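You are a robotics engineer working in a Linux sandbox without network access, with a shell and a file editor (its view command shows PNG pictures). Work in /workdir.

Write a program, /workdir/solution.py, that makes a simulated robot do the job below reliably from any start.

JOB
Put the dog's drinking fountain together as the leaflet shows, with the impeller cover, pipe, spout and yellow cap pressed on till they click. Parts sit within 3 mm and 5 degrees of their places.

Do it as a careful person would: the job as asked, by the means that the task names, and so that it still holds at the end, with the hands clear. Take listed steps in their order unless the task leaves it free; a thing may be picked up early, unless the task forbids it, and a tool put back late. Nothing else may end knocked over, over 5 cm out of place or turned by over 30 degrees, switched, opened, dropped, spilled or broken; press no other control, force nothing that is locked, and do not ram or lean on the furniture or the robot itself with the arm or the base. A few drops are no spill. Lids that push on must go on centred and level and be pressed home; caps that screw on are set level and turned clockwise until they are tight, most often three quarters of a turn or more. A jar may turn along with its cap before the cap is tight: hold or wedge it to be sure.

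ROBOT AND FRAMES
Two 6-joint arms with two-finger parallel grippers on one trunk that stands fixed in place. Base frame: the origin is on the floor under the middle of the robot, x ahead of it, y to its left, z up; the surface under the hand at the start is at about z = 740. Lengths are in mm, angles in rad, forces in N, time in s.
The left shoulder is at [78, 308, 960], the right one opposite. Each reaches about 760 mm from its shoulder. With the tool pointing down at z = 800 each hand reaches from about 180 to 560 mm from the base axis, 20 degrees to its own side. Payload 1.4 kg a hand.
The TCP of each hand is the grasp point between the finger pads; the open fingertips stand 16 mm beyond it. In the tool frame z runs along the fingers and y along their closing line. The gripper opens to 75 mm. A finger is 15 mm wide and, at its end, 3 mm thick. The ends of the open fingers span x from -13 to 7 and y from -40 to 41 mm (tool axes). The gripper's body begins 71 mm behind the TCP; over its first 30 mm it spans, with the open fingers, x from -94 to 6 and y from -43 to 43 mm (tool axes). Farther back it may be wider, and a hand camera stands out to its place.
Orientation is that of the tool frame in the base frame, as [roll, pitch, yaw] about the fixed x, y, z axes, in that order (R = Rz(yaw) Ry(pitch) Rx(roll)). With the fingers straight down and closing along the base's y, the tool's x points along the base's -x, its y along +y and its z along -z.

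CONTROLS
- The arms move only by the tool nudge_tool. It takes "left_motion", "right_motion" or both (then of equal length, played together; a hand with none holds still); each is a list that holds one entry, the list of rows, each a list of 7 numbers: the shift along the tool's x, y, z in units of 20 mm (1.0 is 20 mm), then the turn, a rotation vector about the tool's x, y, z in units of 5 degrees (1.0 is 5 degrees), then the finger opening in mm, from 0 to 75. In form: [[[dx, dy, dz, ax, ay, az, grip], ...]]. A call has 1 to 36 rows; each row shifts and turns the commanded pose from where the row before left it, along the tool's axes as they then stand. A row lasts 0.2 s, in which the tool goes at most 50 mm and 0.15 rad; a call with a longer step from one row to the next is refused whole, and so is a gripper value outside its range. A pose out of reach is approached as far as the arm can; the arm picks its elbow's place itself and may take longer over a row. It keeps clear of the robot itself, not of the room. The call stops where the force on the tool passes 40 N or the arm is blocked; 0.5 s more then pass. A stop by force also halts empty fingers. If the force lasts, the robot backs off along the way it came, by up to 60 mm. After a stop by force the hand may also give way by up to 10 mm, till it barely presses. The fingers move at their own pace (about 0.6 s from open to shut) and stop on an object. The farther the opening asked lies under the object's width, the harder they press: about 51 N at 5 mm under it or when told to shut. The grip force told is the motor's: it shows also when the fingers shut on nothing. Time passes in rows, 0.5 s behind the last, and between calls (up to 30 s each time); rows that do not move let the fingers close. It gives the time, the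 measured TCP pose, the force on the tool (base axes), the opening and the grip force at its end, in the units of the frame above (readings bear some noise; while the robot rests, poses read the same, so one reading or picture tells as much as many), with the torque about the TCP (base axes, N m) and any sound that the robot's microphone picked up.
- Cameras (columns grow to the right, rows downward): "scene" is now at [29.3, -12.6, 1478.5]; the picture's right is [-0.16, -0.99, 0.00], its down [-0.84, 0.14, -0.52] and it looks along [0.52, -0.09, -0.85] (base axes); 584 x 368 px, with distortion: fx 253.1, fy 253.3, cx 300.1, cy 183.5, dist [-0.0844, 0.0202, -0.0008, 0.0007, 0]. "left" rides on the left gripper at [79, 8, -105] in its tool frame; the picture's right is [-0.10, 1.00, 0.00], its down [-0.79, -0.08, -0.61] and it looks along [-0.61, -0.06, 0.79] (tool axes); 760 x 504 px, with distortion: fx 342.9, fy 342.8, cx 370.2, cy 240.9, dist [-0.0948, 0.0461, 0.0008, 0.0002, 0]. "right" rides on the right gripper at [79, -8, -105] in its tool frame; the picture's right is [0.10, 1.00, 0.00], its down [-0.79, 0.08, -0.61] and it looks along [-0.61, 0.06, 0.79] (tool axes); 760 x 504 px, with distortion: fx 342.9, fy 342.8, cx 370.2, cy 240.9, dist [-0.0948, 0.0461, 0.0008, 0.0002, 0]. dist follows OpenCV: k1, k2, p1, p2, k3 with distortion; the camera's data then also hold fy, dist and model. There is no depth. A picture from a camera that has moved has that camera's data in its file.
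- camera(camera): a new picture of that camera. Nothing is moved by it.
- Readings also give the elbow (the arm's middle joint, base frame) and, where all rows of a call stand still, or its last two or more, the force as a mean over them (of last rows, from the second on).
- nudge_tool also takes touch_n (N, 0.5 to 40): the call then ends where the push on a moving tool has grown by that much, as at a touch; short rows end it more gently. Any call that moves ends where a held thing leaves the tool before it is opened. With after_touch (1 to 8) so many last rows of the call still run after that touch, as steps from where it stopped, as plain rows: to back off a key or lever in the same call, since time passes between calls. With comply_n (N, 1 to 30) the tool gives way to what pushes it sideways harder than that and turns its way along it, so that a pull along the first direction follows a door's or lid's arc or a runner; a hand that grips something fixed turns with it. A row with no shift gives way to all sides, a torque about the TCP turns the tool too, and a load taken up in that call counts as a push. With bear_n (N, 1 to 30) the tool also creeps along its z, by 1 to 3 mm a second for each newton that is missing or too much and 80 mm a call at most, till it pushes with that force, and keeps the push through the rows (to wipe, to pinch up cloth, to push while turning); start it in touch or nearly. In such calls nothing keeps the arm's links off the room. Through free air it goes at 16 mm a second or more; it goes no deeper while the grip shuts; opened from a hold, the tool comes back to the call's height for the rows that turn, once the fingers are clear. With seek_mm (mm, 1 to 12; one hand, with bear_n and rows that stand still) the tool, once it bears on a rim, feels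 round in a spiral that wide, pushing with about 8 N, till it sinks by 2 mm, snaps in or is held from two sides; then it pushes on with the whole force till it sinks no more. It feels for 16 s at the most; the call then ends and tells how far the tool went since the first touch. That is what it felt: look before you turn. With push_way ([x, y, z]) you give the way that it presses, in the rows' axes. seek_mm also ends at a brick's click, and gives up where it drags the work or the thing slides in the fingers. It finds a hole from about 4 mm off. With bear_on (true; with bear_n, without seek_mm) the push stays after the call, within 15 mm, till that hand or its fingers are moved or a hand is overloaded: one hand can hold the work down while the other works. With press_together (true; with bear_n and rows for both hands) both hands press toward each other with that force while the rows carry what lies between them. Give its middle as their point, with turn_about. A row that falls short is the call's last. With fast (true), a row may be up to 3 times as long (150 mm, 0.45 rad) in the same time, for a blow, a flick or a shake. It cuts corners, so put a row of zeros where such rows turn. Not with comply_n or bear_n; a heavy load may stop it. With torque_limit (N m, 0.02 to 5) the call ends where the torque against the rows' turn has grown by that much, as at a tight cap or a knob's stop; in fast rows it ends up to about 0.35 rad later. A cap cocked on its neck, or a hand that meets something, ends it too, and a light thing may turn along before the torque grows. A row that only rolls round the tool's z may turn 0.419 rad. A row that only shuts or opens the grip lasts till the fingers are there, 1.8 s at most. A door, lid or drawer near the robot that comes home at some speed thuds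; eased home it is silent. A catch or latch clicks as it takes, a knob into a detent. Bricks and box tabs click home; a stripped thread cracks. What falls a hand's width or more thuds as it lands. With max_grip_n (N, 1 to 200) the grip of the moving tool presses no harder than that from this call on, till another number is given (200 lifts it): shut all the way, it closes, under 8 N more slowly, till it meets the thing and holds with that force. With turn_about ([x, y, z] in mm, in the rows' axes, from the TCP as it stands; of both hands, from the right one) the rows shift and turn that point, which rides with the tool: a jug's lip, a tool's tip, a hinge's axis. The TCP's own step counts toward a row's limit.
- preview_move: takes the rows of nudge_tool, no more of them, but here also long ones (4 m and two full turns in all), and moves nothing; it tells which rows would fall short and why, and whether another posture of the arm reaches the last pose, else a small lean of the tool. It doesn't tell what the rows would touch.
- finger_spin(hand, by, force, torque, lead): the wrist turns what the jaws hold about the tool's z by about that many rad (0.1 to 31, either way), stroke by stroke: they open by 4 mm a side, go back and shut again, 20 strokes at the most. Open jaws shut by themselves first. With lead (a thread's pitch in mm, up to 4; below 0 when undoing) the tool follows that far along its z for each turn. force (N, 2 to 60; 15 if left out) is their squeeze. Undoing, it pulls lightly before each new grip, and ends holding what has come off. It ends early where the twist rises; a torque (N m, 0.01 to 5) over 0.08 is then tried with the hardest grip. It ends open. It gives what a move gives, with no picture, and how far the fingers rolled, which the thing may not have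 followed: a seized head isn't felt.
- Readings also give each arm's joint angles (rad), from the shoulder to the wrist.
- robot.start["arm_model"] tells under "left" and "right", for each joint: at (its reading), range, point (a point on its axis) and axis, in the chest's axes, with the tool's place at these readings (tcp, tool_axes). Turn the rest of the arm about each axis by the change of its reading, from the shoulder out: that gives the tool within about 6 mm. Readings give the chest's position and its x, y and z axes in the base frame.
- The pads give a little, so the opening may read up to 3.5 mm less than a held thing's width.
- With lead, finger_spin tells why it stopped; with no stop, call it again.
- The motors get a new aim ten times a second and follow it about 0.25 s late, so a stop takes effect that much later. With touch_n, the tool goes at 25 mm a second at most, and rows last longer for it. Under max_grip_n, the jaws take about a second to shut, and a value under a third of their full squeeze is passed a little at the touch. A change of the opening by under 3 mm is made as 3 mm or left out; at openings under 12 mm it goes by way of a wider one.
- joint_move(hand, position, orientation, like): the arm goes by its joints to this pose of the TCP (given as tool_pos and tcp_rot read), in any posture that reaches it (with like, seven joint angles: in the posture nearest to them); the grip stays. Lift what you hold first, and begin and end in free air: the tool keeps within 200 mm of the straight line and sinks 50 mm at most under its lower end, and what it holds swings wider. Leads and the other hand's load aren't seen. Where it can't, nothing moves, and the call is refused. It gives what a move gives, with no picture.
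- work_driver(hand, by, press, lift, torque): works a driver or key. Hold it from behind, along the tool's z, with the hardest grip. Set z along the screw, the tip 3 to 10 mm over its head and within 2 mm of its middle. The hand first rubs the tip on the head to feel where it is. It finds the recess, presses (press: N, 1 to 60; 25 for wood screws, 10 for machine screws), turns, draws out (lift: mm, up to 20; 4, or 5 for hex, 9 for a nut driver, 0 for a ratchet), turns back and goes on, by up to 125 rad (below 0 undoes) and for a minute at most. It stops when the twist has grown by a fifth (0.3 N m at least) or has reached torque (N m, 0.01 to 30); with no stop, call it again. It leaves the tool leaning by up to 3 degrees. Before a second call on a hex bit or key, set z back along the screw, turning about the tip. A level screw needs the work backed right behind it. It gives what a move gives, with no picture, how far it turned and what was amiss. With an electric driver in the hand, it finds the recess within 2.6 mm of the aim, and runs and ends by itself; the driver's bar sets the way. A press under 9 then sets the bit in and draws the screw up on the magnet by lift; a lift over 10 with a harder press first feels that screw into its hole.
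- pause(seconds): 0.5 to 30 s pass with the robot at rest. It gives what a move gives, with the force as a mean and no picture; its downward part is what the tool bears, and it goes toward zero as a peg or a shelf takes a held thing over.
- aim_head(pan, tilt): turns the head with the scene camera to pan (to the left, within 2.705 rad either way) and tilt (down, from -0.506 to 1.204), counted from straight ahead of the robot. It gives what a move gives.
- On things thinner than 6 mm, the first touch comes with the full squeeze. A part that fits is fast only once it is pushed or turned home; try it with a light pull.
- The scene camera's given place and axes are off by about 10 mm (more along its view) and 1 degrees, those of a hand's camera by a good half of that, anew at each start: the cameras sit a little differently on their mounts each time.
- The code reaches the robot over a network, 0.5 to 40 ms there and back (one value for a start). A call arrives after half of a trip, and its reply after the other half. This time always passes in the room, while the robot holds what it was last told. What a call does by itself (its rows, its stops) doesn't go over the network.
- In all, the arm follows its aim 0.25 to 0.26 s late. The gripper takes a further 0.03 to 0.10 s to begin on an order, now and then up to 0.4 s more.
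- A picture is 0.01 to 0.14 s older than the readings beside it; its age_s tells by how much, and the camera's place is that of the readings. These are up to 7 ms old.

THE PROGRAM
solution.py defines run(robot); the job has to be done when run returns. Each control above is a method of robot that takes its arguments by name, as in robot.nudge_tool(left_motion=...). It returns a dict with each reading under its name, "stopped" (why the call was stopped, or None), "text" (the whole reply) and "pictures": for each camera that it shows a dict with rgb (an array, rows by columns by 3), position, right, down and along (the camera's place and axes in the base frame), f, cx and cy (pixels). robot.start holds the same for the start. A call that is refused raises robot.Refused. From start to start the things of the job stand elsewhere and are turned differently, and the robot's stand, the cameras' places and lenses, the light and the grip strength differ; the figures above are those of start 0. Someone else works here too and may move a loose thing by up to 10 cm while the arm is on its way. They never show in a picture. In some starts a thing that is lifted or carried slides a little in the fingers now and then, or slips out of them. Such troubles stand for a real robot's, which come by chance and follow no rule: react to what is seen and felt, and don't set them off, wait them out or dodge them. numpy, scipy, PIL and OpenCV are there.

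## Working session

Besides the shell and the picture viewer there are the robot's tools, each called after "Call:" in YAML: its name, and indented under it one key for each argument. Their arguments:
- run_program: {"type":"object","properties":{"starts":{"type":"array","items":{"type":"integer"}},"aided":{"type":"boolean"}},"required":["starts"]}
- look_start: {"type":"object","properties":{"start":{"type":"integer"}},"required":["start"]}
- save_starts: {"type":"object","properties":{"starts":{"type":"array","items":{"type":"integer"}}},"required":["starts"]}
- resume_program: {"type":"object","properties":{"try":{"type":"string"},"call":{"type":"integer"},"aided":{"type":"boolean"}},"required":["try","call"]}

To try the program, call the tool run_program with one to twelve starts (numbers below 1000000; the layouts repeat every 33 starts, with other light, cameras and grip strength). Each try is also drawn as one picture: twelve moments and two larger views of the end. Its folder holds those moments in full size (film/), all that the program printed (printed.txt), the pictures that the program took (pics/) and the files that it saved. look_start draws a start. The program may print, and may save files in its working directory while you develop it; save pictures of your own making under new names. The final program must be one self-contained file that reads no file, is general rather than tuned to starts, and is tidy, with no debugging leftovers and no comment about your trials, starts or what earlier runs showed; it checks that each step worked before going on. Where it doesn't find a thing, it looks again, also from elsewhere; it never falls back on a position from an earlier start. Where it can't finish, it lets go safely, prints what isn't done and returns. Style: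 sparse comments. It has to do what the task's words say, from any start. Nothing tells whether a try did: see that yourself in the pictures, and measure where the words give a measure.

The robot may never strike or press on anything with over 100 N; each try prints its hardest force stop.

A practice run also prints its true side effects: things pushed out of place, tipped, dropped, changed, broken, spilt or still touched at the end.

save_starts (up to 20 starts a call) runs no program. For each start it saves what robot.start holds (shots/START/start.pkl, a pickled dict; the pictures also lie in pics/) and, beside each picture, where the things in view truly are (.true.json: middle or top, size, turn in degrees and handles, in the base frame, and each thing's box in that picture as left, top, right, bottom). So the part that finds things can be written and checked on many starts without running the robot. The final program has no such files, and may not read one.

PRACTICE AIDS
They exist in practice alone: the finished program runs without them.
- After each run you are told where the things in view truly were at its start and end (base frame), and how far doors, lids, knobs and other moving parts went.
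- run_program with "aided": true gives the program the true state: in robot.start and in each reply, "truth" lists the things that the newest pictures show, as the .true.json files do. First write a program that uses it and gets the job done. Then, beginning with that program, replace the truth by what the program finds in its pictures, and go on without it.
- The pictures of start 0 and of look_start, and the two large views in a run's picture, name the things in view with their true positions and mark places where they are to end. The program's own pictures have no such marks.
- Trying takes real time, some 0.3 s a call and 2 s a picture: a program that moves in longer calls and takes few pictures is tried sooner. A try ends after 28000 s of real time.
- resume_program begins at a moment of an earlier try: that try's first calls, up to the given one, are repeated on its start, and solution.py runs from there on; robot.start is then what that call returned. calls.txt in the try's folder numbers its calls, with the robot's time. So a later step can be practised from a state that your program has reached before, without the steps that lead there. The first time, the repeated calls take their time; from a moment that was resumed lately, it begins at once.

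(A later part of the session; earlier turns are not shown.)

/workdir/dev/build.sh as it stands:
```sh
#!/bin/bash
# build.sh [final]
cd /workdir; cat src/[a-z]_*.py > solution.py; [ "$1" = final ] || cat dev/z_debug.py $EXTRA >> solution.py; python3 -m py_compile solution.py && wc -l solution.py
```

```bash
cd /workdir && cat src/a_geo.py src/c_vision.py; cat dev/z_debug.py
```

```text
"""Puts the dog's drinking fountain together."""
from collections import Counter
from contextlib import suppress
from functools import lru_cache
from itertools import islice

import cv2
import numpy as np
from scipy import ndimage
from scipy.linalg import block_diag
from scipy.spatial.transform import Rotation

HANDS = ('left', 'right')
DEG = np.pi / 180
UP = np.array([0., 0., 1.])
DOWN = np.diag([-1., 1., -1.])


# ---------------------------------------------------------------- frames

def rod(v):
    return cv2.Rodrigues(np.asarray(v, float))[0]


def rotvec(R):
    return Rotation.from_matrix(R).as_rotvec()


def norm(v):
    return np.linalg.norm(v, axis=-1)


def unit(v):
    return v / (norm(v)[..., None] + 1e-12)


def skew(v):
    return np.cross(np.eye(3), v)


def frame(R=np.eye(3), p=(0, 0, 0)):
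    T = np.eye(4)
    T[:3, :3], T[:3, 3] = R, p
    return T


def shift(*p):
    return frame(p=p)


def turn(axis, angle):
    return frame(rod(np.eye(3)[axis] * angle))


def inv(T):
    return frame(T[:3, :3].T, -T[:3, :3].T @ T[:3, 3])


def app(T, X):
    return X @ T[:3, :3].T + T[:3, 3]


def nudged(T, x):
    """T shifted by x[:3] and turned about its own origin by x[3:], in the outer axes."""
    return frame(rod(x[3:]) @ T[:3, :3], T[:3, 3] + x[:3])


def between(A, B):
    return np.r_[B[:3, 3] - A[:3, 3], rotvec(B[:3, :3] @ A[:3, :3].T)]


def lever(d):
    """Carries a small motion over to a point that lies d away."""
    A = np.eye(6)
    A[:3, 3:] = -skew(d)
    return A


def tilt(T):
    return np.arccos(np.clip(T[2, 2], -1, 1))


def aligned(T, axis=UP):
    """T turned the shortest way till its z lies along axis."""
    c = np.cross(T[:3, 2], axis)
    if norm(c) < 1e-9:
        c = T[:3, 0] * 1e-9
    return frame(rod(c / norm(c) * np.arctan2(norm(c), T[:3, 2] @ axis)) @ T[:3, :3], T[:3, 3])


def pointing(p, heading, lean):
    """Tool pose with the fingers down, leaning forward along the heading."""
    return shift(*p) @ turn(2, heading) @ turn(1, -lean) @ frame(DOWN)


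class Chain:
    """Kinematics of one arm: a yaw joint, three pitch joints and a two-joint wrist."""
    JOINTS = [0, 1, 3, 4, 5, 6]

    def __init__(self, start, hand):
        m = start['arm_model'][hand]
        self.limits = np.array(m['range'])[self.JOINTS]
        self.axes = np.array(m['axis'])[self.JOINTS]
        self.points = np.array(m['point'])[self.JOINTS] + start['chest position']
        self.home = frame(Rotation.from_matrix(np.array(m['tool_axes']).T).as_matrix(),
                          np.add(m['tcp'], start['chest position']))
        self.home, self.axes, self.points = self.links(-np.array(m['at'])[self.JOINTS])
        self.axes, self.home[:3, :3] = np.rint(self.axes), np.rint(self.home[:3, :3])
        self.points[1:, 1] = self.points[0, 1]
        self.points[4] = self.points[5] = self.points[5, 0], self.points[0, 1], self.points[5, 2]
        self.base = self.points[0, :2]

    def links(self, q):
        T, axes, points = np.eye(4), [], []
        for a, p, angle in zip(self.axes, self.points, q):
            axes.append(T[:3, :3] @ a)
            points.append(app(T, p))
            R = rod(unit(a) * angle)
            T = T @ frame(R, p - R @ p)
        return T @ self.home, np.array(axes), np.array(points)

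    def fk(self, q):
        return self.links(q)[0]

    def jacobian(self, q):
        T, axes, points = self.links(q)
        return np.vstack([np.cross(axes, T[:3, 3] - points).T, axes.T])

    def ik(self, T, offsets=0.):
        """Joint angles for one pose or a stack of them, and the room (rad) to the nearest limit."""
        P, side = self.points, self.axes[0, 2]
        R = T[..., :3, :3]
        w = T[..., :3, 3] + R @ app(inv(self.home), P[5]) - [*self.base, P[1, 2]]
        yaw = np.arctan2(w[..., 1], w[..., 0])
        ahead = np.cos(yaw)[..., None] * R[..., 0, :] + np.sin(yaw)[..., None] * R[..., 1, :]
        across = np.cos(yaw) * R[..., 1, 2] - np.sin(yaw) * R[..., 0, 2]
        pitch = np.arctan2(ahead[..., 2], R[..., 2, 2]) % (2 * np.pi)
        pin = np.cos(pitch)[..., None] * ahead - np.sin(pitch)[..., None] * R[..., 2, :]
        upper, fore, palm = (complex(*(P[j] - P[i])[[2, 0]]) for i, j in ((1, 2), (2, 3), (3, 5)))
        goal = w[..., 2] + 1j * (np.hypot(w[..., 0], w[..., 1]) - P[1, 0] + P[0, 0]) - palm * np.exp(1j * pitch)
        c = (abs(goal) ** 2 - abs(upper) ** 2 - abs(fore) ** 2) / (2 * abs(upper * fore))
        bend = np.arccos(np.clip(c, -1, 1))
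        elbow = bend - np.angle(fore / upper)
        shoulder = np.angle(goal / (upper + fore * np.exp(1j * elbow)))
        q = np.stack([side * yaw, shoulder, elbow, pitch - shoulder - elbow, np.arccos(np.clip(side * across, -1, 1)),
                      np.arctan2(-side * pin[..., 1], pin[..., 0])], -1) - offsets
        room = np.minimum(q - self.limits[:, 0], self.limits[:, 1] - q).min(-1)
        return q, np.min([room, np.where(c < 1, bend / 2, 1 - c) - 0.15, (self.body_gap(T) - 6) / 200], 0)

    def body_gap(self, T):
        """How far the gripper and its camera stay from the shelf that the arms stand on, and from the arm's foot."""
        palm, camera = (T[..., :3, :3] @ p + T[..., :3, 3] - self.points[1] for p in ([-35, 0, -53], [86, 0, -121]))
        shelf = [np.hypot((p[..., 0] - 61).clip(0), p[..., 2] + 126) - r for p, r in ((palm, 92), (camera, 42))]
        return np.min([*shelf, norm(camera + [20, 0, 6]) - 79], 0)


# ---------------------------------------------------------------- vision

class View:
    """One picture, with maps of its edges by direction and of its colours."""

    def __init__(self, picture, white=None):
        self.rgb = picture['rgb']
        self.focal = np.array([picture['f'], picture['fy']])
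        self.centre = np.array([picture['cx'], picture['cy']])
        self.dist = [float(k) for k in picture['dist']]
        self.T = frame(Rotation.from_matrix(np.c_[picture['right'], picture['down'], picture['along']]).as_matrix(),
                       picture['position'])
        self.size = np.array(self.rgb.shape[1::-1])
        self.open = np.ones(self.rgb.shape[:2], np.uint8)
        self.image = cv2.GaussianBlur(self.rgb.astype(np.float32), (0, 0), .7)
        self.maps = np.zeros((WAYS + len(COLOURS), *self.open.shape), np.uint8)
        self.map_edges()
        if white is not None:
            self.map_colours(white)

    def map_edges(self):
        smooth = cv2.GaussianBlur(self.image, (0, 0), .7)
        gx, gy = cv2.Sobel(smooth, -1, 1, 0, scale=1 / 8), cv2.Sobel(smooth, -1, 0, 1, scale=1 / 8)
        xx, xy, yy = (cv2.transform(a * b, np.ones((1, 3))) for a, b in ((gx, gx), (gx, gy), (gy, gy)))
        self.faint = 1.5 + 2 * np.sqrt(np.percentile((xx + yy)[::4, ::4], 30))
        for k in range(WAYS):
            c, s = np.float32([np.cos(k * np.pi / WAYS), np.sin(k * np.pi / WAYS)])
            across = c * c * xx + 2 * c * s * xy + s * s * yy
            strength = np.maximum(across - 2 * (xx + yy - across), 0) / (xx + yy + np.float32(self.faint ** 2))
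            self.maps[k] = 255 * cv2.GaussianBlur(strength, (0, 0), 1.)

    def tones(self, white):
        logs = np.log(cv2.GaussianBlur(self.image, (0, 0), 1.) / np.float32(white) + np.float32(.04))
        return cv2.transform(logs, np.array([[1, -1, 0], [0, -1, 1], [1 / 3, 1 / 3, 1 / 3]]))

    def map_colours(self, white):
        tones = self.tones(white)
        for name, (mean, spread) in COLOURS.items():
            off = cv2.transform(tones, np.c_[np.eye(3), -np.array(mean)] / np.array(spread)[:, None])
            self.maps[CHANNEL[name]] = 255 / (1 + cv2.transform(off * off, np.ones((1, 3)) / 5) ** 3)

    def project(self, X):
        Y = (X - self.T[:3, 3].astype(X.dtype)) @ self.T[:3, :3].astype(X.dtype)
        z = np.maximum(Y[..., 2], 1)
        x, y = Y[..., 0] / z, Y[..., 1] / z
        k1, k2, p1, p2, _ = self.dist
        r = np.minimum(x * x + y * y, 3)
        g = 1 + r * (k1 + k2 * r) + 2 * (p1 * y + p2 * x)
        return np.stack([x * g + p2 * r, y * g + p1 * r], -1) * self.focal.astype(X.dtype) + self.centre.astype(X.dtype)

    def cover(self, blocks, margin):
        """Marks what these convex blocks hide."""
        for block in blocks.reshape(len(blocks), -1, 3):
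            a, b = np.triu_indices(len(block), 1)
            X = np.linspace(block[a], block[b], 7).reshape(-1, 3)
            X = X[app(inv(self.T), X)[:, 2] > 12]
            if len(X):
                hull = cv2.convexHull(np.rint(self.project(X)).astype(np.int32))
                cv2.fillConvexPoly(self.open, hull, 0)
                cv2.polylines(self.open, [hull], True, 0, 2 * margin)

    def index(self, u):
        """Flat index of each pixel, and whether it lies in the picture."""
        x, y = (np.clip(u[..., i] + .5, 1, self.size[i] - 2).astype(np.int32) for i in (0, 1))
        return y * int(self.size[0]) + x, (x > 1) & (y > 1) & (x < self.size[0] - 2) & (y < self.size[1] - 2)

    def shows(self, X):
        i, inside = self.index(self.project(X))
        return inside & (self.open.ravel()[i] > 0)

    def faces(self, centre, reach):
        """Whether some of this ball may lie in the picture."""
        Y = app(inv(self.T), centre)
        return Y[2] > 0 and (abs(Y[:2]) < .6 * self.size / self.focal * Y[2] + 1.4 * reach).all()

    def peaks(self, u, n, reach):
        """Offsets along the normals n at which edges cross them, and how clear each is (0 to 1)."""
        offsets = np.arange(-reach - 1, reach + 1.1, .5)
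        line = u[:, None] + offsets[:, None] * n[:, None]
        left, middle, right = (cv2.remap(self.image, (line + a * n[:, None, ::-1] * [1, -1]).astype(np.float32), None,
                                         cv2.INTER_CUBIC, borderMode=cv2.BORDER_REPLICATE) for a in (-1.2, 0, 1.2))
        profile = (left + middle + right) / 3
        g = norm(profile[:, 2:] - profile[:, :-2])
        before, g, after = g[:, :-2], g[:, 1:-1], g[:, 2:]
        where = offsets[2:-2] + .25 * np.clip((before - after) / np.minimum(before - 2 * g + after, -1e-6), -1, 1)
        clear = g * g / (g * g + self.faint ** 2 + 2 * norm(left - right)[:, 2:-2] ** 2 / 2.4 ** 2)
        return where, clear * ((g > before) & (g >= after)) * (.4 + .6 * g / (g.max(1, keepdims=True) + 1e-6))


class Outline:
    """What a view would show of a shape in a pose: edge points with their normals, and coloured points."""

    def __init__(self, view, shape, T, others=(), in_front=None, pixels=4.):
        self.view, self.T = view, T
        eye = view.T[:3, 3]
        self.range = norm(app(T, shape.middle) - eye)
        F = shape.features(app(inv(T), eye), pixels * self.range / view.focal[0])
        X = app(T, F[:, :3])
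        seen = view.shows(X)
        if in_front:
            seen |= in_front(X) & view.index(view.project(X))[1]
        for other in others:
            back = inv(other.T)
            ray, to = unit(X - eye), app(other.T, other.shape.middle) - eye
            near = seen & (norm(np.cross(ray, to)) < other.shape.reach)
            if near.any():
                seen[near] = ~other.shape.hides(app(back, eye), app(back, X[near]), 1.5)
        self.edge = F[seen, 6] < 0
        self.count, self.total = self.edge.sum(), (F[:, 6] < 0).sum()
        self.share = self.count / max(self.total, 1)
        self.X = X[seen]
        self.u = view.project(self.X)
        self.slope = np.stack([view.project(self.X + .01 * e) - self.u for e in np.eye(3)], -1) / .01
        self.normal = unit(np.einsum('nij,nj->ni', self.slope, F[seen, 3:6] @ T[:3, :3].T))[:, ::-1] * [1, -1]
        way = np.rint(np.arctan2(self.normal[:, 1], self.normal[:, 0]) * WAYS / np.pi) % WAYS
        self.channel = np.where(self.edge, way, F[seen, 6]).astype(np.int32)
        self.motion = np.concatenate([self.slope, np.cross((self.X - T[:3, 3])[:, None], self.slope)], 2)
        self.weight = np.where(self.edge, 1 / max(self.count, 1), 1 / max(len(self.X) - self.count, 1))

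    def match(self, u, keep=slice(None), masked=True):
        """How well the picture bears out the edges and the colours at these pixels (each 0 to 1)."""
        i, ok = self.view.index(u)
        if masked:
            ok &= self.view.open.ravel()[i] > 0
        value = self.view.maps.ravel()[i + self.channel[keep] * self.view.open.size] * ok
        edge = self.edge[keep]
        return [value[..., k].sum(-1) / (255. * max(k.sum(), 1)) for k in (edge, ~edge)]

    def explore(self, prior, masked):
        """The small motion within the prior that matches best, by annealed sampling."""
        rng = np.random.default_rng(0)
        keep = rng.permutation(len(self.X))[:160]
        motion = self.motion[keep].reshape(-1, 6)
        spread, stiff = motion.T @ motion / len(motion), np.linalg.inv(prior)
        wide = np.sqrt(np.trace(spread @ prior))
        best, scatter = np.zeros((1, 6)), 1.7 * prior
        for n, pixels in ((int(np.clip(40 * wide ** 2, 300, 6000)), 2.), (900, 1.), (600, .5), (300, .5)):
            x = np.repeat(best, n // len(best), 0)
            x = np.vstack([best, x + rng.standard_normal(x.shape) @ np.linalg.cholesky(scatter).T])
            edges, colours = self.match(self.u[keep] + (x @ motion.T).reshape(len(x), -1, 2), keep, masked)
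            score = edges + .4 * colours - .004 * ((x @ stiff) * x).sum(1)
            best = x[np.argsort(-score)[:n // 100 + 5]]
            scatter = np.linalg.inv(2 * stiff + spread / pixels ** 2)
        return best[0]


class Fit:
    """The pose of a shape that best explains one view, near a guess with a covariance."""

    def __init__(self, view, shape, guess, prior, others=(), in_front=None, by_colour=.6):
        self.T, self.score, self.support, self.surprise = guess, 0., 0., 0.
        stiff = np.linalg.inv(prior)
        for blur in (None, 1.5, .8):
            line = Outline(view, shape, self.T, others, in_front)
            self.count, self.total, self.share = line.count, line.total, line.share
            if line.count < 10:
                return
            if blur is None:
                self.T = nudged(guess, line.explore(prior, in_front is None))
                continue
            n = line.normal[line.edge]
            where, clear = view.peaks(line.u[line.edge], n, 4)
            slope = np.einsum('ni,nij->nj', n, line.motion[line.edge])
            x, gone = np.zeros(6), between(guess, self.T)
            for sigma in np.linspace(blur, .6 * blur + .2, 4):
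                weight = clear * np.exp(-.5 * ((where - (slope @ x)[:, None]) / sigma) ** 2)
                total = weight.sum(1)
                trust = total / (total + .2) * 4 / (1 + line.count / 50)
                self.information = slope.T @ (slope * trust[:, None])
                pull = slope.T @ (trust * (weight * where).sum(1) / (total + 1e-9))
                x = np.linalg.solve(self.information + stiff, pull - stiff @ gone)
            self.T = nudged(self.T, x)
        self.moved = between(guess, self.T)
        self.surprise = self.moved @ stiff @ self.moved
        self.support = weight.max(1).mean()
        self.colour = line.match(line.u, masked=False)[1] if line.count < len(line.X) else .7
        self.score = self.support * (1 - by_colour + by_colour * self.colour)
        self.range, self.ray = line.range, unit(app(self.T, shape.middle) - view.T[:3, 3])
        self.pull = stiff @ self.moved


# ================================================================ DEV ONLY
import pickle as _pk, time as _tm, traceback as _tb, sys as _sys, os as _os
cv2.setNumThreads(1)
np.set_printoptions(suppress=True, precision=1, linewidth=220)
_LOG = []; _OUT = [None]; _JOB = [None]
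_N = {'fountain basin': BASIN, 'pump motor': MOTOR, 'pump impeller': IMPELLER, 'impeller cover': COVER, 'foam ring': RING, 'riser pipe': PIPE, 'filter plate': PLATE, 'carbon filter': FILTER, 'drinking dish': DISH, 'dome spout': SPOUT, 'spout cap': CAP}
def _say(*a):
    print(*a, file=_OUT[0], flush=True)
class _Rec:
    def __init__(s, robot):
        s.robot = robot; s.start = robot.start; s.Refused = robot.Refused; s.n = 0; s.truth = None
        _LOG.append(('start', {}, s.strip(robot.start)))
    def strip(s, r):
        r = dict(r); r['pictures'] = {k: {a: b for a, b in v.items() if a != 'rgb'} for k, v in (r.get('pictures') or {}).items()}; return r
    def __getattr__(s, name):
        def f(**kw):
            s.n += 1
            try: r = getattr(s.robot, name)(**kw)
            except s.Refused as e: _say('  REFUSED', e); raise
            j = _JOB[0]; e = s.strip(r)
            if j: e['_aim'] = {h: a.aim.copy() for h, a in j.arms.items()}; e['_sag'] = {h: a.sag.copy() for h, a in j.arms.items()}
            _LOG.append((name, kw, e)); s.truth = r.get('truth')
            odd = {k: v for k, v in r.items() if k in ('stopped', 'heard') and v or 'out of reach' in k}
            if odd: _say('  #%d' % s.n, odd)
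            return r
        return f
def _wrap(cls, name, after=None, before=None):
    f = getattr(cls, name)
    def g(self, *a, **k):
        if before: before(self, *a)
        r = f(self, *a, **k)
        if after: after(self, r, *a)
        return r
    setattr(cls, name, g)
def _now(): return '#%d t%.0f' % (_JOB[0].link.robot.n, _JOB[0].link.reading['time_s'])
def _true(body):
    th = _JOB[0].link.robot.truth
    th = th.get('things', []) if isinstance(th, dict) else th or []
    c = [t for t in th if _N.get(t['name']) is body.shape]
    return min(c, key=lambda t: norm(body.centre - t['centre'])) if c else None
def _desc(b):
    if b.local is None: return b.shape.name + ' none'
    t = _true(b)
    return '%s %s t%.1f s%.2f%s' % (b.shape.name.split()[-1], b.centre, tilt(b.T) / DEG, b.seen, ' MISS%d' % b.missed if b.missed else '') + (' true%s t%d' % (t['centre'] - b.centre, t['tilt']) if t else '')
_CUR = [None]; _ABS = []; _FIT = {}
_Z = {MOTOR: 22, IMPELLER: 32.5, COVER: 48, RING: 44, PIPE: 90, PLATE: 78, FILTER: 79, DISH: 99, SPOUT: 130, CAP: 144}
def _trueoff(p):
    a, b = _true(p), _true(_JOB[0].scene.basin)
    return a and b and 'r%.0f z%.0f t%d' % (abs(norm(np.subtract(a['centre'], b['centre'])[:2]) - 52 * (p.shape is FILTER)), a['centre'][2] - 740 - _Z[p.shape], a['tilt'])
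_wrap(Body, 'absorb', lambda s, r, fit, *a: _FIT.__setitem__(s, '%.0f/%.0f' % (100 * fit.support, 100 * fit.colour)))
_wrap(Body, 'absorb', lambda s, r, fit, *a: _ABS.append('%s%.0f%s' % (s.shape.name.split()[-1][:3], 100 * fit.score, '!%d' % r if r > 16 else '')))
def _looked(s, v):
    _LOG[-1][2]['_state'] = dict(hand=s.hand, cam=v.T, tool=s.tool.T, width=v.width, white=s.scene.white[s.hand], bodies=[(b.shape.name, b.T, b.size, 'held' if b is s.load else 'seated' if b.parent else 'loose', b.missed) for b in s.scene.bodies()])
    p = _CUR[0]; o = _desc(p) if p is not None else ''
    if p is not None and p.local is not None and p.parent is not None and norm(p.centre[:2] - s.scene.basin.T[:2, 3]) < 70:
        h = s.planner.host(p); o += ' seat%s' % between(s.planner.seat(p), p.T)[:3]
        a, b = _true(p), _true(h)
        if a and b: o += ' relerr%s' % (np.array(a['centre']) - b['centre'] - p.centre + h.centre)
    _say('  look', _now(), 'w%.1f' % s.arm.width, o, '|', ' '.join(_ABS), *['-' + b.shape.name.split()[-1][:3] for b in s.scene.bodies() if b.missed]); _ABS.clear()
_wrap(Hands, 'look', _looked, lambda s: _ABS.clear())
_wrap(Job, 'assemble', None, lambda s, p: (_CUR.__setitem__(0, p), _say('==', p.shape.name, _now())))
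_wrap(Hands, 'survey', lambda s, r: _say('survey', _now(), 'cpu %.0f' % _tm.process_time(), '; '.join(_desc(b) for b in [s.scene.basin] + s.scene.parts), [t.x[:6] / DEG for t in s.scene.tools.values()]))
_wrap(Planner, 'plan', lambda s, m, p: _say(' plan', m.hand, 'cost %.1f' % m.cost, m.hand and 'lean %.0f' % np.degrees(np.arccos(-m.grasp[2, 2])), 'seat' if m.spot is None else m.spot[:3, 3]))
_wrap(Scene, 'find', lambda s, r, p, *a: _CUR[0] is not None and _say(' find', _desc(p)))
_wrap(Scene, 'recapture', lambda s, r, p, *a: _say(' recapture', _desc(p)))
_wrap(Scene, 'settle', lambda s, r, p, *a: _say(' settle', _desc(p)))
def _state(s):
    T = s.tool.truly(s.arm.q); p = s.load
    return '%s F%s' % (_now(), s.arm.read('ft_force')) + (' w%.1f off%s tilt%.1f' % (s.arm.width, between(s.planner.seat(p), T @ p.local)[:3], tilt(T @ p.local) / DEG) if p is not None and norm(p.centre[:2] - s.scene.basin.T[:2, 3]) < 70 else '')
_wrap(Hands, 'slide', lambda s, r, T, step=0, free=True: free or _say('  slid', _state(s), 'miss', between(T, s.tool.T)[:3]))
_wrap(Arm, 'push', lambda s, r, q, f: _say('  push', f, _state(_JOB[0])))
_wrap(Arm, 'relax', lambda s, r: _say('  relax', _state(_JOB[0])))
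_wrap(Trouble, '__init__', lambda s, r, *a: _say(' TROUBLE', *a, _JOB[0] and _now()))
_wrap(Arm, 'learn_stops', lambda s, r, q, m: abs(m).max() > .045 and _say(' STOPS', _now(), 100 * m, 100 * s.chain.limits[3]))
_wrap(Hands, 'tour', None, lambda s: _say(' tour', _now()))
_wrap(Job, 'tamp', None, lambda s, p: _say(' TAMP', _now()))
_wrap(Job, 'park', None, lambda s, *a: _say(' park', _now(), *[x[:3, 3] for x in a if x is not None]))
_wrap(Job, 'take', lambda s, r, p: _say(' took', _now(), 'w%.1f' % s.arm.width))
_wrap(Job, 'release', None, lambda s, p: _say(' release', _now()))
_wrap(Body, 'tie', None, lambda p, *a: _say(' OK', _now(), _desc(p), between(_JOB[0].planner.seat(p), p.T)[:3], _FIT.get(p), 'TRUE', _trueoff(p)))
_wrap(Scene, 'follow_basin', lambda s, r, v: _say(' BASIN', _desc(s.basin)))
_init = Job.__init__
def _init2(s, robot): _init(s, robot); _JOB[0] = s
Job.__init__ = _init2
_run = run
def run(robot):
    _OUT[0] = open(_os.environ.get('DEVLOG', 'log.txt'), 'w')
    try: _run(_Rec(robot))
    except Exception as e:
        _say(_tb.format_exc()); print('ERR', repr(e)[:100], _CUR[0] and _CUR[0].shape.name)
    finally:
        if 'DEVLOG' not in _os.environ: _pk.dump(_LOG, open('calls.pkl', 'wb'))
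        _say('end cpu %.0f' % _tm.process_time(), _JOB[0] and _now())
```

```bash
cd /workdir && dev/build.sh && cp -r src dev/src_p7
```

```text
1983 solution.py
```

Call:
run_program:
  starts: [157,158,159,160,161,162,163,164,173,174,175,188]
  aided: true

```text
start 157: the program ran to its end; ended at 428 s after 403 calls; force stops 0; side effects: none; picture: runs/023_start157/film.png
truly, at the start (base frame, mm): fountain basin middle [451.0, -70.0, 786.0], turned -77.0 degrees; pump motor middle [472.0, 206.0, 763.0], turned -171.0 degrees; pump impeller middle [370.0, 211.0, 763.0], turned 15.0 degrees; foam ring middle [375.0, -261.0, 761.0], turned 119.0 degrees; filter plate middle [483.0, 343.0, 761.0], turned 98.0 degrees; carbon filter middle [356.0, 298.0, 758.0], turned -83.0 degrees; carbon filter middle [359.0, 159.0, 758.0], turned -177.0 degrees; drinking dish middle [562.0, -504.0, 760.0], turned 22.0 degrees; impeller cover middle [514.0, 116.0, 764.0], turned -83.0 degrees; riser pipe middle [578.0, 123.0, 788.0], turned -83.0 degrees; dome spout middle [528.0, -298.0, 763.0], turned -115.0 degrees; spout cap middle [449.0, -290.0, 757.0], turned 159.0 degrees; drying board middle [495.0, -380.0, 744.0], turned -85.0 degrees; drying board middle [466.0, 221.0, 744.0], turned -83.0 degrees
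truly, at the end (base frame, mm): fountain basin middle [451.0, -70.0, 786.0], turned -77.0 degrees; filter plate middle [451.0, -70.0, 818.0], turned 62.0 degrees; carbon filter middle [490.0, -105.0, 819.0], turned -96.0 degrees; carbon filter middle [412.0, -37.0, 819.0], turned 166.0 degrees; drinking dish middle [451.0, -69.0, 839.0], turned 83.0 degrees; riser pipe middle [451.0, -69.0, 830.0], turned -104.0 degrees; dome spout middle [451.0, -69.0, 870.0], turned -71.0 degrees; spout cap middle [451.0, -69.0, 884.0], turned 178.0 degrees; drying board middle [495.0, -380.0, 744.0], turned -85.0 degrees; drying board middle [466.0, 221.0, 744.0], turned -83.0 degrees

start 158: the program ran to its end; ended at 362 s after 346 calls; force stops 0; side effects: none; picture: runs/023_start158/film.png
truly, at the start (base frame, mm): fountain basin middle [468.0, -157.0, 786.0], turned -174.0 degrees; pump motor middle [353.0, 12.0, 760.0], turned 146.0 degrees; pump impeller middle [326.0, 74.0, 763.0], turned -169.0 degrees; foam ring middle [346.0, -324.0, 761.0], turned 40.0 degrees; filter plate middle [542.0, 250.0, 761.0], turned -41.0 degrees; carbon filter middle [311.0, 250.0, 758.0], turned -90.0 degrees; carbon filter middle [356.0, 184.0, 758.0], turned 49.0 degrees; drinking dish middle [497.0, -527.0, 762.0], turned -62.0 degrees; impeller cover middle [491.0, 36.0, 764.0], turned 73.0 degrees; riser pipe middle [545.0, 61.0, 788.0], turned -86.0 degrees; dome spout middle [319.0, -425.0, 761.0], turned 89.0 degrees; drying board middle [439.0, 165.0, 744.0], turned -86.0 degrees; drying board middle [452.0, -426.0, 744.0], turned -93.0 degrees
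truly, at the end (base frame, mm): fountain basin middle [468.0, -157.0, 786.0], turned -174.0 degrees; filter plate middle [469.0, -157.0, 818.0], turned -83.0 degrees; carbon filter middle [462.0, -106.0, 819.0], turned 31.0 degrees; drinking dish middle [468.0, -156.0, 839.0], turned -14.0 degrees; riser pipe middle [468.0, -157.0, 830.0], turned -100.0 degrees; dome spout middle [468.0, -157.0, 870.0], turned 140.0 degrees; spout cap middle [468.0, -157.0, 884.0], turned -41.0 degrees; drying board middle [452.0, -426.0, 744.0], turned -93.0 degrees; drying board middle [439.0, 165.0, 744.0], turned -86.0 degrees

start 159: the program ran to its end; ended at 361 s after 346 calls; force stops 0; side effects: none; picture: runs/023_start159/film.png
truly, at the start (base frame, mm): fountain basin middle [375.0, -40.0, 786.0], turned -57.0 degrees; pump motor middle [267.0, 192.0, 760.0], turned -46.0 degrees; pump impeller middle [381.0, 148.0, 763.0], turned -86.0 degrees; foam ring middle [274.0, -264.0, 761.0], turned -103.0 degrees; filter plate middle [502.0, 345.0, 761.0], turned 16.0 degrees; carbon filter middle [274.0, 349.0, 758.0], turned 136.0 degrees; carbon filter middle [287.0, 283.0, 758.0], turned -2.0 degrees; drinking dish middle [363.0, -436.0, 762.0], turned -175.0 degrees; impeller cover middle [441.0, 152.0, 764.0], turned -86.0 degrees; riser pipe middle [505.0, 157.0, 788.0], turned -86.0 degrees; dome spout middle [528.0, -329.0, 760.0], turned 68.0 degrees; spout cap middle [370.0, -254.0, 757.0], turned -30.0 degrees; drying board middle [397.0, 259.0, 744.0], turned -86.0 degrees; drying board middle [391.0, -338.0, 744.0], turned -89.0 degrees; leaflet middle [670.0, -58.0, 873.0], turned -86.0 degrees
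truly, at the end (base frame, mm): fountain basin middle [375.0, -40.0, 786.0], turned -57.0 degrees; filter plate middle [376.0, -39.0, 818.0], turned -28.0 degrees; carbon filter middle [330.0, -15.0, 819.0], turned 54.0 degrees; carbon filter middle [422.0, -64.0, 819.0], turned 7.0 degrees; drinking dish middle [376.0, -40.0, 839.0], turned -97.0 degrees; riser pipe middle [376.0, -40.0, 830.0], turned -103.0 degrees; dome spout middle [376.0, -40.0, 870.0], turned 107.0 degrees; spout cap middle [376.0, -40.0, 884.0], turned -3.0 degrees; drying board middle [391.0, -338.0, 744.0], turned -89.0 degrees; drying board middle [397.0, 259.0, 744.0], turned -86.0 degrees

start 160: the program ran to its end; ended at 493 s after 433 calls; force stops 0; side effects: none; picture: runs/023_start160/film.png
truly, at the start (base frame, mm): fountain basin middle [451.0, -72.0, 786.0], turned -96.0 degrees; pump motor middle [305.0, 150.0, 763.0], turned -93.0 degrees; pump impeller middle [362.0, 96.0, 763.0], turned -91.0 degrees; foam ring middle [333.0, -238.0, 759.0], turned -162.0 degrees; filter plate middle [514.0, 262.0, 761.0], turned -77.0 degrees; carbon filter middle [269.0, 311.0, 758.0], turned 23.0 degrees; carbon filter middle [360.0, 219.0, 758.0], turned -138.0 degrees; drinking dish middle [501.0, -473.0, 760.0], turned -48.0 degrees; impeller cover middle [436.0, 73.0, 764.0], turned -178.0 degrees; riser pipe middle [487.0, 93.0, 788.0], turned -91.0 degrees; dome spout middle [296.0, -388.0, 763.0], turned 163.0 degrees; spout cap middle [469.0, -301.0, 757.0], turned -141.0 degrees; drying board middle [389.0, 205.0, 744.0], turned -91.0 degrees; drying board middle [402.0, -376.0, 744.0], turned -84.0 degrees; leaflet middle [684.0, -92.0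, 873.0], turned -94.0 degrees
truly, at the end (base frame, mm): fountain basin middle [451.0, -72.0, 786.0], turned -96.0 degrees; carbon filter middle [435.0, -120.0, 819.0], turned -30.0 degrees; drinking dish middle [452.0, -71.0, 839.0], turned 6.0 degrees; dome spout middle [451.0, -71.0, 870.0], turned -134.0 degrees; spout cap middle [451.0, -71.0, 884.0], turned -101.0 degrees; drying board middle [402.0, -376.0, 744.0], turned -84.0 degrees; drying board middle [389.0, 205.0, 744.0], turned -91.0 degrees

start 161: the program ran to its end; ended at 380 s after 353 calls; force stops 0; side effects: none; picture: runs/023_start161/film.png
truly, at the start (base frame, mm): fountain basin middle [383.0, -25.0, 786.0], turned -83.0 degrees; pump motor middle [291.0, 183.0, 763.0], turned 165.0 degrees; pump impeller middle [320.0, 125.0, 763.0], turned 61.0 degrees; foam ring middle [288.0, -259.0, 760.0], turned -116.0 degrees; filter plate middle [485.0, 378.0, 761.0], turned -129.0 degrees; carbon filter middle [259.0, 383.0, 756.0], turned -51.0 degrees; carbon filter middle [298.0, 250.0, 758.0], turned -86.0 degrees; drinking dish middle [511.0, -418.0, 760.0], turned 121.0 degrees; impeller cover middle [432.0, 193.0, 764.0], turned 175.0 degrees; riser pipe middle [505.0, 153.0, 788.0], turned -86.0 degrees; dome spout middle [508.0, -207.0, 763.0], turned -61.0 degrees; spout cap middle [419.0, -227.0, 757.0], turned -131.0 degrees; drying board middle [398.0, 256.0, 744.0], turned -86.0 degrees; drying board middle [417.0, -324.0, 744.0], turned -91.0 degrees; leaflet middle [693.0, -44.0, 873.0], turned -98.0 degrees
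truly, at the end (base frame, mm): fountain basin middle [383.0, -25.0, 786.0], turned -83.0 degrees; filter plate middle [383.0, -25.0, 818.0], turned 173.0 degrees; carbon filter middle [332.0, -18.0, 820.0], turned -70.0 degrees; carbon filter middle [434.0, -32.0, 819.0], turned -81.0 degrees; drinking dish middle [383.0, -26.0, 839.0], turned -156.0 degrees; riser pipe middle [383.0, -25.0, 830.0], turned 150.0 degrees; dome spout middle [383.0, -25.0, 870.0], turned -54.0 degrees; spout cap middle [383.0, -25.0, 884.0], turned -78.0 degrees; drying board middle [417.0, -324.0, 744.0], turned -91.0 degrees; drying board middle [398.0, 256.0, 744.0], turned -86.0 degrees

start 162: the program ran to its end; ended at 416 s after 388 calls; force stops 0; side effects: none; picture: runs/023_start162/film.png
truly, at the start (base frame, mm): fountain basin middle [449.0, -93.0, 786.0], turned 176.0 degrees; pump motor middle [388.0, 104.0, 763.0], turned -89.0 degrees; pump impeller middle [458.0, 101.0, 763.0], turned -89.0 degrees; foam ring middle [406.0, -252.0, 761.0], turned -3.0 degrees; filter plate middle [547.0, 293.0, 761.0], turned 24.0 degrees; carbon filter middle [364.0, 336.0, 758.0], turned -25.0 degrees; carbon filter middle [381.0, 162.0, 758.0], turned 10.0 degrees; drinking dish middle [501.0, -480.0, 762.0], turned -1.0 degrees; impeller cover middle [518.0, 102.0, 764.0], turned -89.0 degrees; riser pipe middle [583.0, 104.0, 788.0], turned -89.0 degrees; dome spout middle [570.0, -257.0, 763.0], turned 133.0 degrees; drying board middle [480.0, 211.0, 744.0], turned -89.0 degrees; drying board middle [505.0, -376.0, 744.0], turned -87.0 degrees
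truly, at the end (base frame, mm): fountain basin middle [449.0, -93.0, 786.0], turned 176.0 degrees; filter plate middle [449.0, -92.0, 818.0], turned -21.0 degrees; carbon filter middle [401.0, -73.0, 819.0], turned -71.0 degrees; carbon filter middle [497.0, -111.0, 819.0], turned -40.0 degrees; drinking dish middle [449.0, -93.0, 839.0], turned 55.0 degrees; riser pipe middle [449.0, -93.0, 830.0], turned -118.0 degrees; dome spout middle [449.0, -93.0, 870.0], turned 145.0 degrees; spout cap middle [449.0, -93.0, 884.0], turned 122.0 degrees; drying board middle [505.0, -376.0, 744.0], turned -87.0 degrees; drying board middle [480.0, 211.0, 744.0], turned -89.0 degrees

start 163: the program ran to its end; ended at 385 s after 357 calls; force stops 0; side effects: none; picture: runs/023_start163/film.png
truly, at the start (base frame, mm): fountain basin middle [468.0, -38.0, 786.0], turned 92.0 degrees; pump motor middle [465.0, 202.0, 763.0], turned -169.0 degrees; pump impeller middle [418.0, 186.0, 763.0], turned -78.0 degrees; foam ring middle [421.0, -221.0, 761.0], turned -175.0 degrees; filter plate middle [487.0, 354.0, 761.0], turned -163.0 degrees; carbon filter middle [330.0, 323.0, 758.0], turned 30.0 degrees; carbon filter middle [339.0, 225.0, 758.0], turned -96.0 degrees; drinking dish middle [491.0, -443.0, 760.0], turned 73.0 degrees; impeller cover middle [505.0, 130.0, 760.0], turned -172.0 degrees; riser pipe middle [555.0, 174.0, 788.0], turned -84.0 degrees; dome spout middle [301.0, -214.0, 761.0], turned -177.0 degrees; spout cap middle [332.0, -306.0, 757.0], turned 163.0 degrees; drying board middle [444.0, 273.0, 744.0], turned -84.0 degrees; drying board middle [434.0, -329.0, 744.0], turned -90.0 degrees
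truly, at the end (base frame, mm): fountain basin middle [464.0, -41.0, 786.0], turned 92.0 degrees; filter plate middle [464.0, -41.0, 818.0], turned 154.0 degrees; carbon filter middle [418.0, -18.0, 819.0], turned -16.0 degrees; carbon filter middle [511.0, -64.0, 819.0], turned -104.0 degrees; drinking dish middle [464.0, -41.0, 839.0], turned 131.0 degrees; riser pipe middle [464.0, -41.0, 830.0], turned -120.0 degrees; dome spout middle [464.0, -41.0, 870.0], turned -27.0 degrees; spout cap middle [464.0, -41.0, 884.0], turned -169.0 degrees; drying board middle [434.0, -329.0, 744.0], turned -90.0 degrees; drying board middle [444.0, 273.0, 744.0], turned -84.0 degrees

start 164: the program ran to its end; ended at 445 s after 395 calls; force stops 0; side effects: none; picture: runs/023_start164/film.png
truly, at the start (base frame, mm): fountain basin middle [457.0, -110.0, 786.0], turned -172.0 degrees; pump motor middle [448.0, 87.0, 763.0], turned 3.0 degrees; pump impeller middle [430.0, 241.0, 763.0], turned -175.0 degrees; foam ring middle [381.0, -362.0, 760.0], turned 37.0 degrees; filter plate middle [593.0, 275.0, 761.0], turned -165.0 degrees; carbon filter middle [421.0, 173.0, 758.0], turned 37.0 degrees; carbon filter middle [538.0, 66.0, 758.0], turned 17.0 degrees; drinking dish middle [612.0, -458.0, 760.0], turned -26.0 degrees; impeller cover middle [392.0, 80.0, 764.0], turned 112.0 degrees; riser pipe middle [589.0, 72.0, 788.0], turned -88.0 degrees; dome spout middle [604.0, -276.0, 763.0], turned -89.0 degrees; spout cap middle [524.0, -291.0, 757.0], turned -127.0 degrees; drying board middle [511.0, -383.0, 744.0], turned -89.0 degrees; drying board middle [485.0, 178.0, 744.0], turned -88.0 degrees
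truly, at the end (base frame, mm): fountain basin middle [459.0, -113.0, 786.0], turned -171.0 degrees; filter plate middle [460.0, -112.0, 818.0], turned 141.0 degrees; carbon filter middle [501.0, -145.0, 819.0], turned -30.0 degrees; carbon filter middle [419.0, -80.0, 819.0], turned -4.0 degrees; drinking dish middle [459.0, -113.0, 839.0], turned 17.0 degrees; riser pipe middle [460.0, -113.0, 830.0], turned -125.0 degrees; dome spout middle [460.0, -113.0, 870.0], turned -81.0 degrees; spout cap middle [460.0, -113.0, 884.0], turned -15.0 degrees; drying board middle [511.0, -383.0, 744.0], turned -89.0 degrees; drying board middle [485.0, 178.0, 744.0], turned -88.0 degrees

start 173: the program ran to its end; ended at 495 s after 416 calls; force stops 0; side effects: none; picture: runs/023_start173/film.png
truly, at the start (base frame, mm): fountain basin middle [438.0, -145.0, 786.0], turned -89.0 degrees; pump motor middle [309.0, 125.0, 760.0], turned -38.0 degrees; pump impeller middle [372.0, 98.0, 763.0], turned -65.0 degrees; foam ring middle [315.0, -399.0, 761.0], turned -129.0 degrees; filter plate middle [541.0, 286.0, 761.0], turned 156.0 degrees; carbon filter middle [481.0, 148.0, 758.0], turned 127.0 degrees; carbon filter middle [369.0, 236.0, 758.0], turned -102.0 degrees; drinking dish middle [512.0, -493.0, 762.0], turned -82.0 degrees; impeller cover middle [404.0, 141.0, 764.0], turned 5.0 degrees; riser pipe middle [542.0, 86.0, 788.0], turned -102.0 degrees; dome spout middle [533.0, -321.0, 763.0], turned -90.0 degrees; spout cap middle [275.0, -300.0, 748.0], turned -105.0 degrees; drying board middle [439.0, -427.0, 744.0], turned -90.0 degrees; drying board middle [467.0, 215.0, 744.0], turned -102.0 degrees; leaflet middle [729.0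, -135.0, 873.0], turned -90.0 degrees
truly, at the end (base frame, mm): fountain basin middle [437.0, -145.0, 786.0], turned -89.0 degrees; filter plate middle [436.0, -145.0, 818.0], turned 118.0 degrees; carbon filter middle [413.0, -99.0, 819.0], turned 93.0 degrees; drinking dish middle [436.0, -145.0, 839.0], turned -46.0 degrees; riser pipe middle [436.0, -145.0, 830.0], turned -126.0 degrees; dome spout middle [436.0, -145.0, 870.0], turned -137.0 degrees; spout cap middle [436.0, -145.0, 884.0], turned -42.0 degrees; drying board middle [439.0, -427.0, 744.0], turned -90.0 degrees; drying board middle [467.0, 215.0, 744.0], turned -102.0 degrees

start 174: the program ran to its end; ended at 431 s after 392 calls; force stops 1, the hardest at 41 N; side effects: none; picture: runs/023_start174/film.png
truly, at the start (base frame, mm): fountain basin middle [404.0, -129.0, 786.0], turned 169.0 degrees; pump motor middle [321.0, 32.0, 759.0], turned 23.0 degrees; pump impeller middle [324.0, 371.0, 750.0], turned -49.0 degrees; foam ring middle [364.0, -479.0, 761.0], turned -128.0 degrees; filter plate middle [472.0, 292.0, 761.0], turned -2.0 degrees; carbon filter middle [330.0, 217.0, 758.0], turned -12.0 degrees; carbon filter middle [344.0, 155.0, 758.0], turned -83.0 degrees; drinking dish middle [551.0, -552.0, 760.0], turned 133.0 degrees; impeller cover middle [491.0, 62.0, 764.0], turned -83.0 degrees; riser pipe middle [555.0, 70.0, 788.0], turned -83.0 degrees; dome spout middle [406.0, -353.0, 763.0], turned -129.0 degrees; spout cap middle [487.0, -378.0, 757.0], turned 60.0 degrees; drying board middle [450.0, -465.0, 744.0], turned -93.0 degrees; drying board middle [443.0, 167.0, 744.0], turned -83.0 degrees
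truly, at the end (base frame, mm): fountain basin middle [405.0, -120.0, 786.0], turned 178.0 degrees; filter plate middle [405.0, -120.0, 818.0], turned -30.0 degrees; carbon filter middle [361.0, -94.0, 819.0], turned -36.0 degrees; carbon filter middle [450.0, -147.0, 819.0], turned -135.0 degrees; drinking dish middle [405.0, -120.0, 839.0], turned -162.0 degrees; riser pipe middle [404.0, -121.0, 830.0], turned -121.0 degrees; dome spout middle [404.0, -121.0, 870.0], turned -93.0 degrees; spout cap middle [404.0, -121.0, 884.0], turned 98.0 degrees; drying board middle [450.0, -465.0, 744.0], turned -93.0 degrees; drying board middle [443.0, 167.0, 744.0], turned -83.0 degrees

start 175: the program ran to its end; ended at 517 s after 551 calls; force stops 0; side effects: none; picture: runs/023_start175/film.png
truly, at the start (base frame, mm): fountain basin middle [498.0, -131.0, 786.0], turned -102.0 degrees; pump motor middle [346.0, 52.0, 763.0], turned 130.0 degrees; pump impeller middle [411.0, 61.0, 763.0], turned -86.0 degrees; foam ring middle [360.0, -357.0, 760.0], turned 105.0 degrees; filter plate middle [525.0, 221.0, 761.0], turned -86.0 degrees; carbon filter middle [366.0, 267.0, 758.0], turned -172.0 degrees; carbon filter middle [379.0, 168.0, 758.0], turned 170.0 degrees; drinking dish middle [454.0, -561.0, 762.0], turned 160.0 degrees; impeller cover middle [471.0, 65.0, 764.0], turned -86.0 degrees; riser pipe middle [536.0, 69.0, 788.0], turned -86.0 degrees; dome spout middle [444.0, -380.0, 763.0], turned -97.0 degrees; spout cap middle [507.0, -383.0, 757.0], turned -169.0 degrees; drying board middle [429.0, 173.0, 744.0], turned -86.0 degrees; drying board middle [480.0, -477.0, 744.0], turned -87.0 degrees; leaflet middle [738.0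, -147.0, 873.0], turned -91.0 degrees
truly, at the end (base frame, mm): fountain basin middle [499.0, -132.0, 786.0], turned -102.0 degrees; filter plate middle [499.0, -132.0, 818.0], turned -113.0 degrees; carbon filter middle [479.0, -181.0, 819.0], turned 167.0 degrees; carbon filter middle [520.0, -85.0, 819.0], turned 149.0 degrees; drinking dish middle [499.0, -132.0, 839.0], turned -150.0 degrees; riser pipe middle [500.0, -132.0, 830.0], turned -122.0 degrees; dome spout middle [500.0, -132.0, 870.0], turned -69.0 degrees; spout cap middle [500.0, -132.0, 884.0], turned -140.0 degrees; drying board middle [480.0, -477.0, 744.0], turned -87.0 degrees; drying board middle [429.0, 173.0, 744.0], turned -86.0 degrees

start 188: the program ran to its end; ended at 398 s after 400 calls; force stops 0; side effects: none; picture: runs/023_start188/film.png
truly, at the start (base frame, mm): fountain basin middle [411.0, -34.0, 786.0], turned 44.0 degrees; pump motor middle [379.0, 161.0, 763.0], turned -84.0 degrees; pump impeller middle [374.0, 212.0, 763.0], turned -128.0 degrees; foam ring middle [318.0, -282.0, 761.0], turned 97.0 degrees; filter plate middle [487.0, 389.0, 761.0], turned 103.0 degrees; carbon filter middle [335.0, 379.0, 758.0], turned -43.0 degrees; carbon filter middle [494.0, 239.0, 758.0], turned -111.0 degrees; drinking dish middle [507.0, -458.0, 760.0], turned -110.0 degrees; impeller cover middle [509.0, 170.0, 764.0], turned -84.0 degrees; riser pipe middle [574.0, 177.0, 788.0], turned -84.0 degrees; dome spout middle [527.0, -231.0, 763.0], turned -90.0 degrees; spout cap middle [451.0, -294.0, 757.0], turned -33.0 degrees; drying board middle [463.0, 276.0, 744.0], turned -84.0 degrees; drying board middle [433.0, -336.0, 744.0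], turned -90.0 degrees
truly, at the end (base frame, mm): fountain basin middle [411.0, -34.0, 786.0], turned 44.0 degrees; filter plate middle [411.0, -35.0, 818.0], turned 39.0 degrees; carbon filter middle [371.0, -68.0, 819.0], turned -122.0 degrees; carbon filter middle [451.0, -2.0, 820.0], turned -142.0 degrees; drinking dish middle [410.0, -35.0, 839.0], turned -16.0 degrees; riser pipe middle [411.0, -35.0, 830.0], turned -115.0 degrees; dome spout middle [411.0, -35.0, 870.0], turned -122.0 degrees; spout cap middle [411.0, -35.0, 884.0], turned -35.0 degrees; drying board middle [433.0, -336.0, 744.0], turned -90.0 degrees; drying board middle [463.0, 276.0, 744.0], turned -84.0 degrees
```

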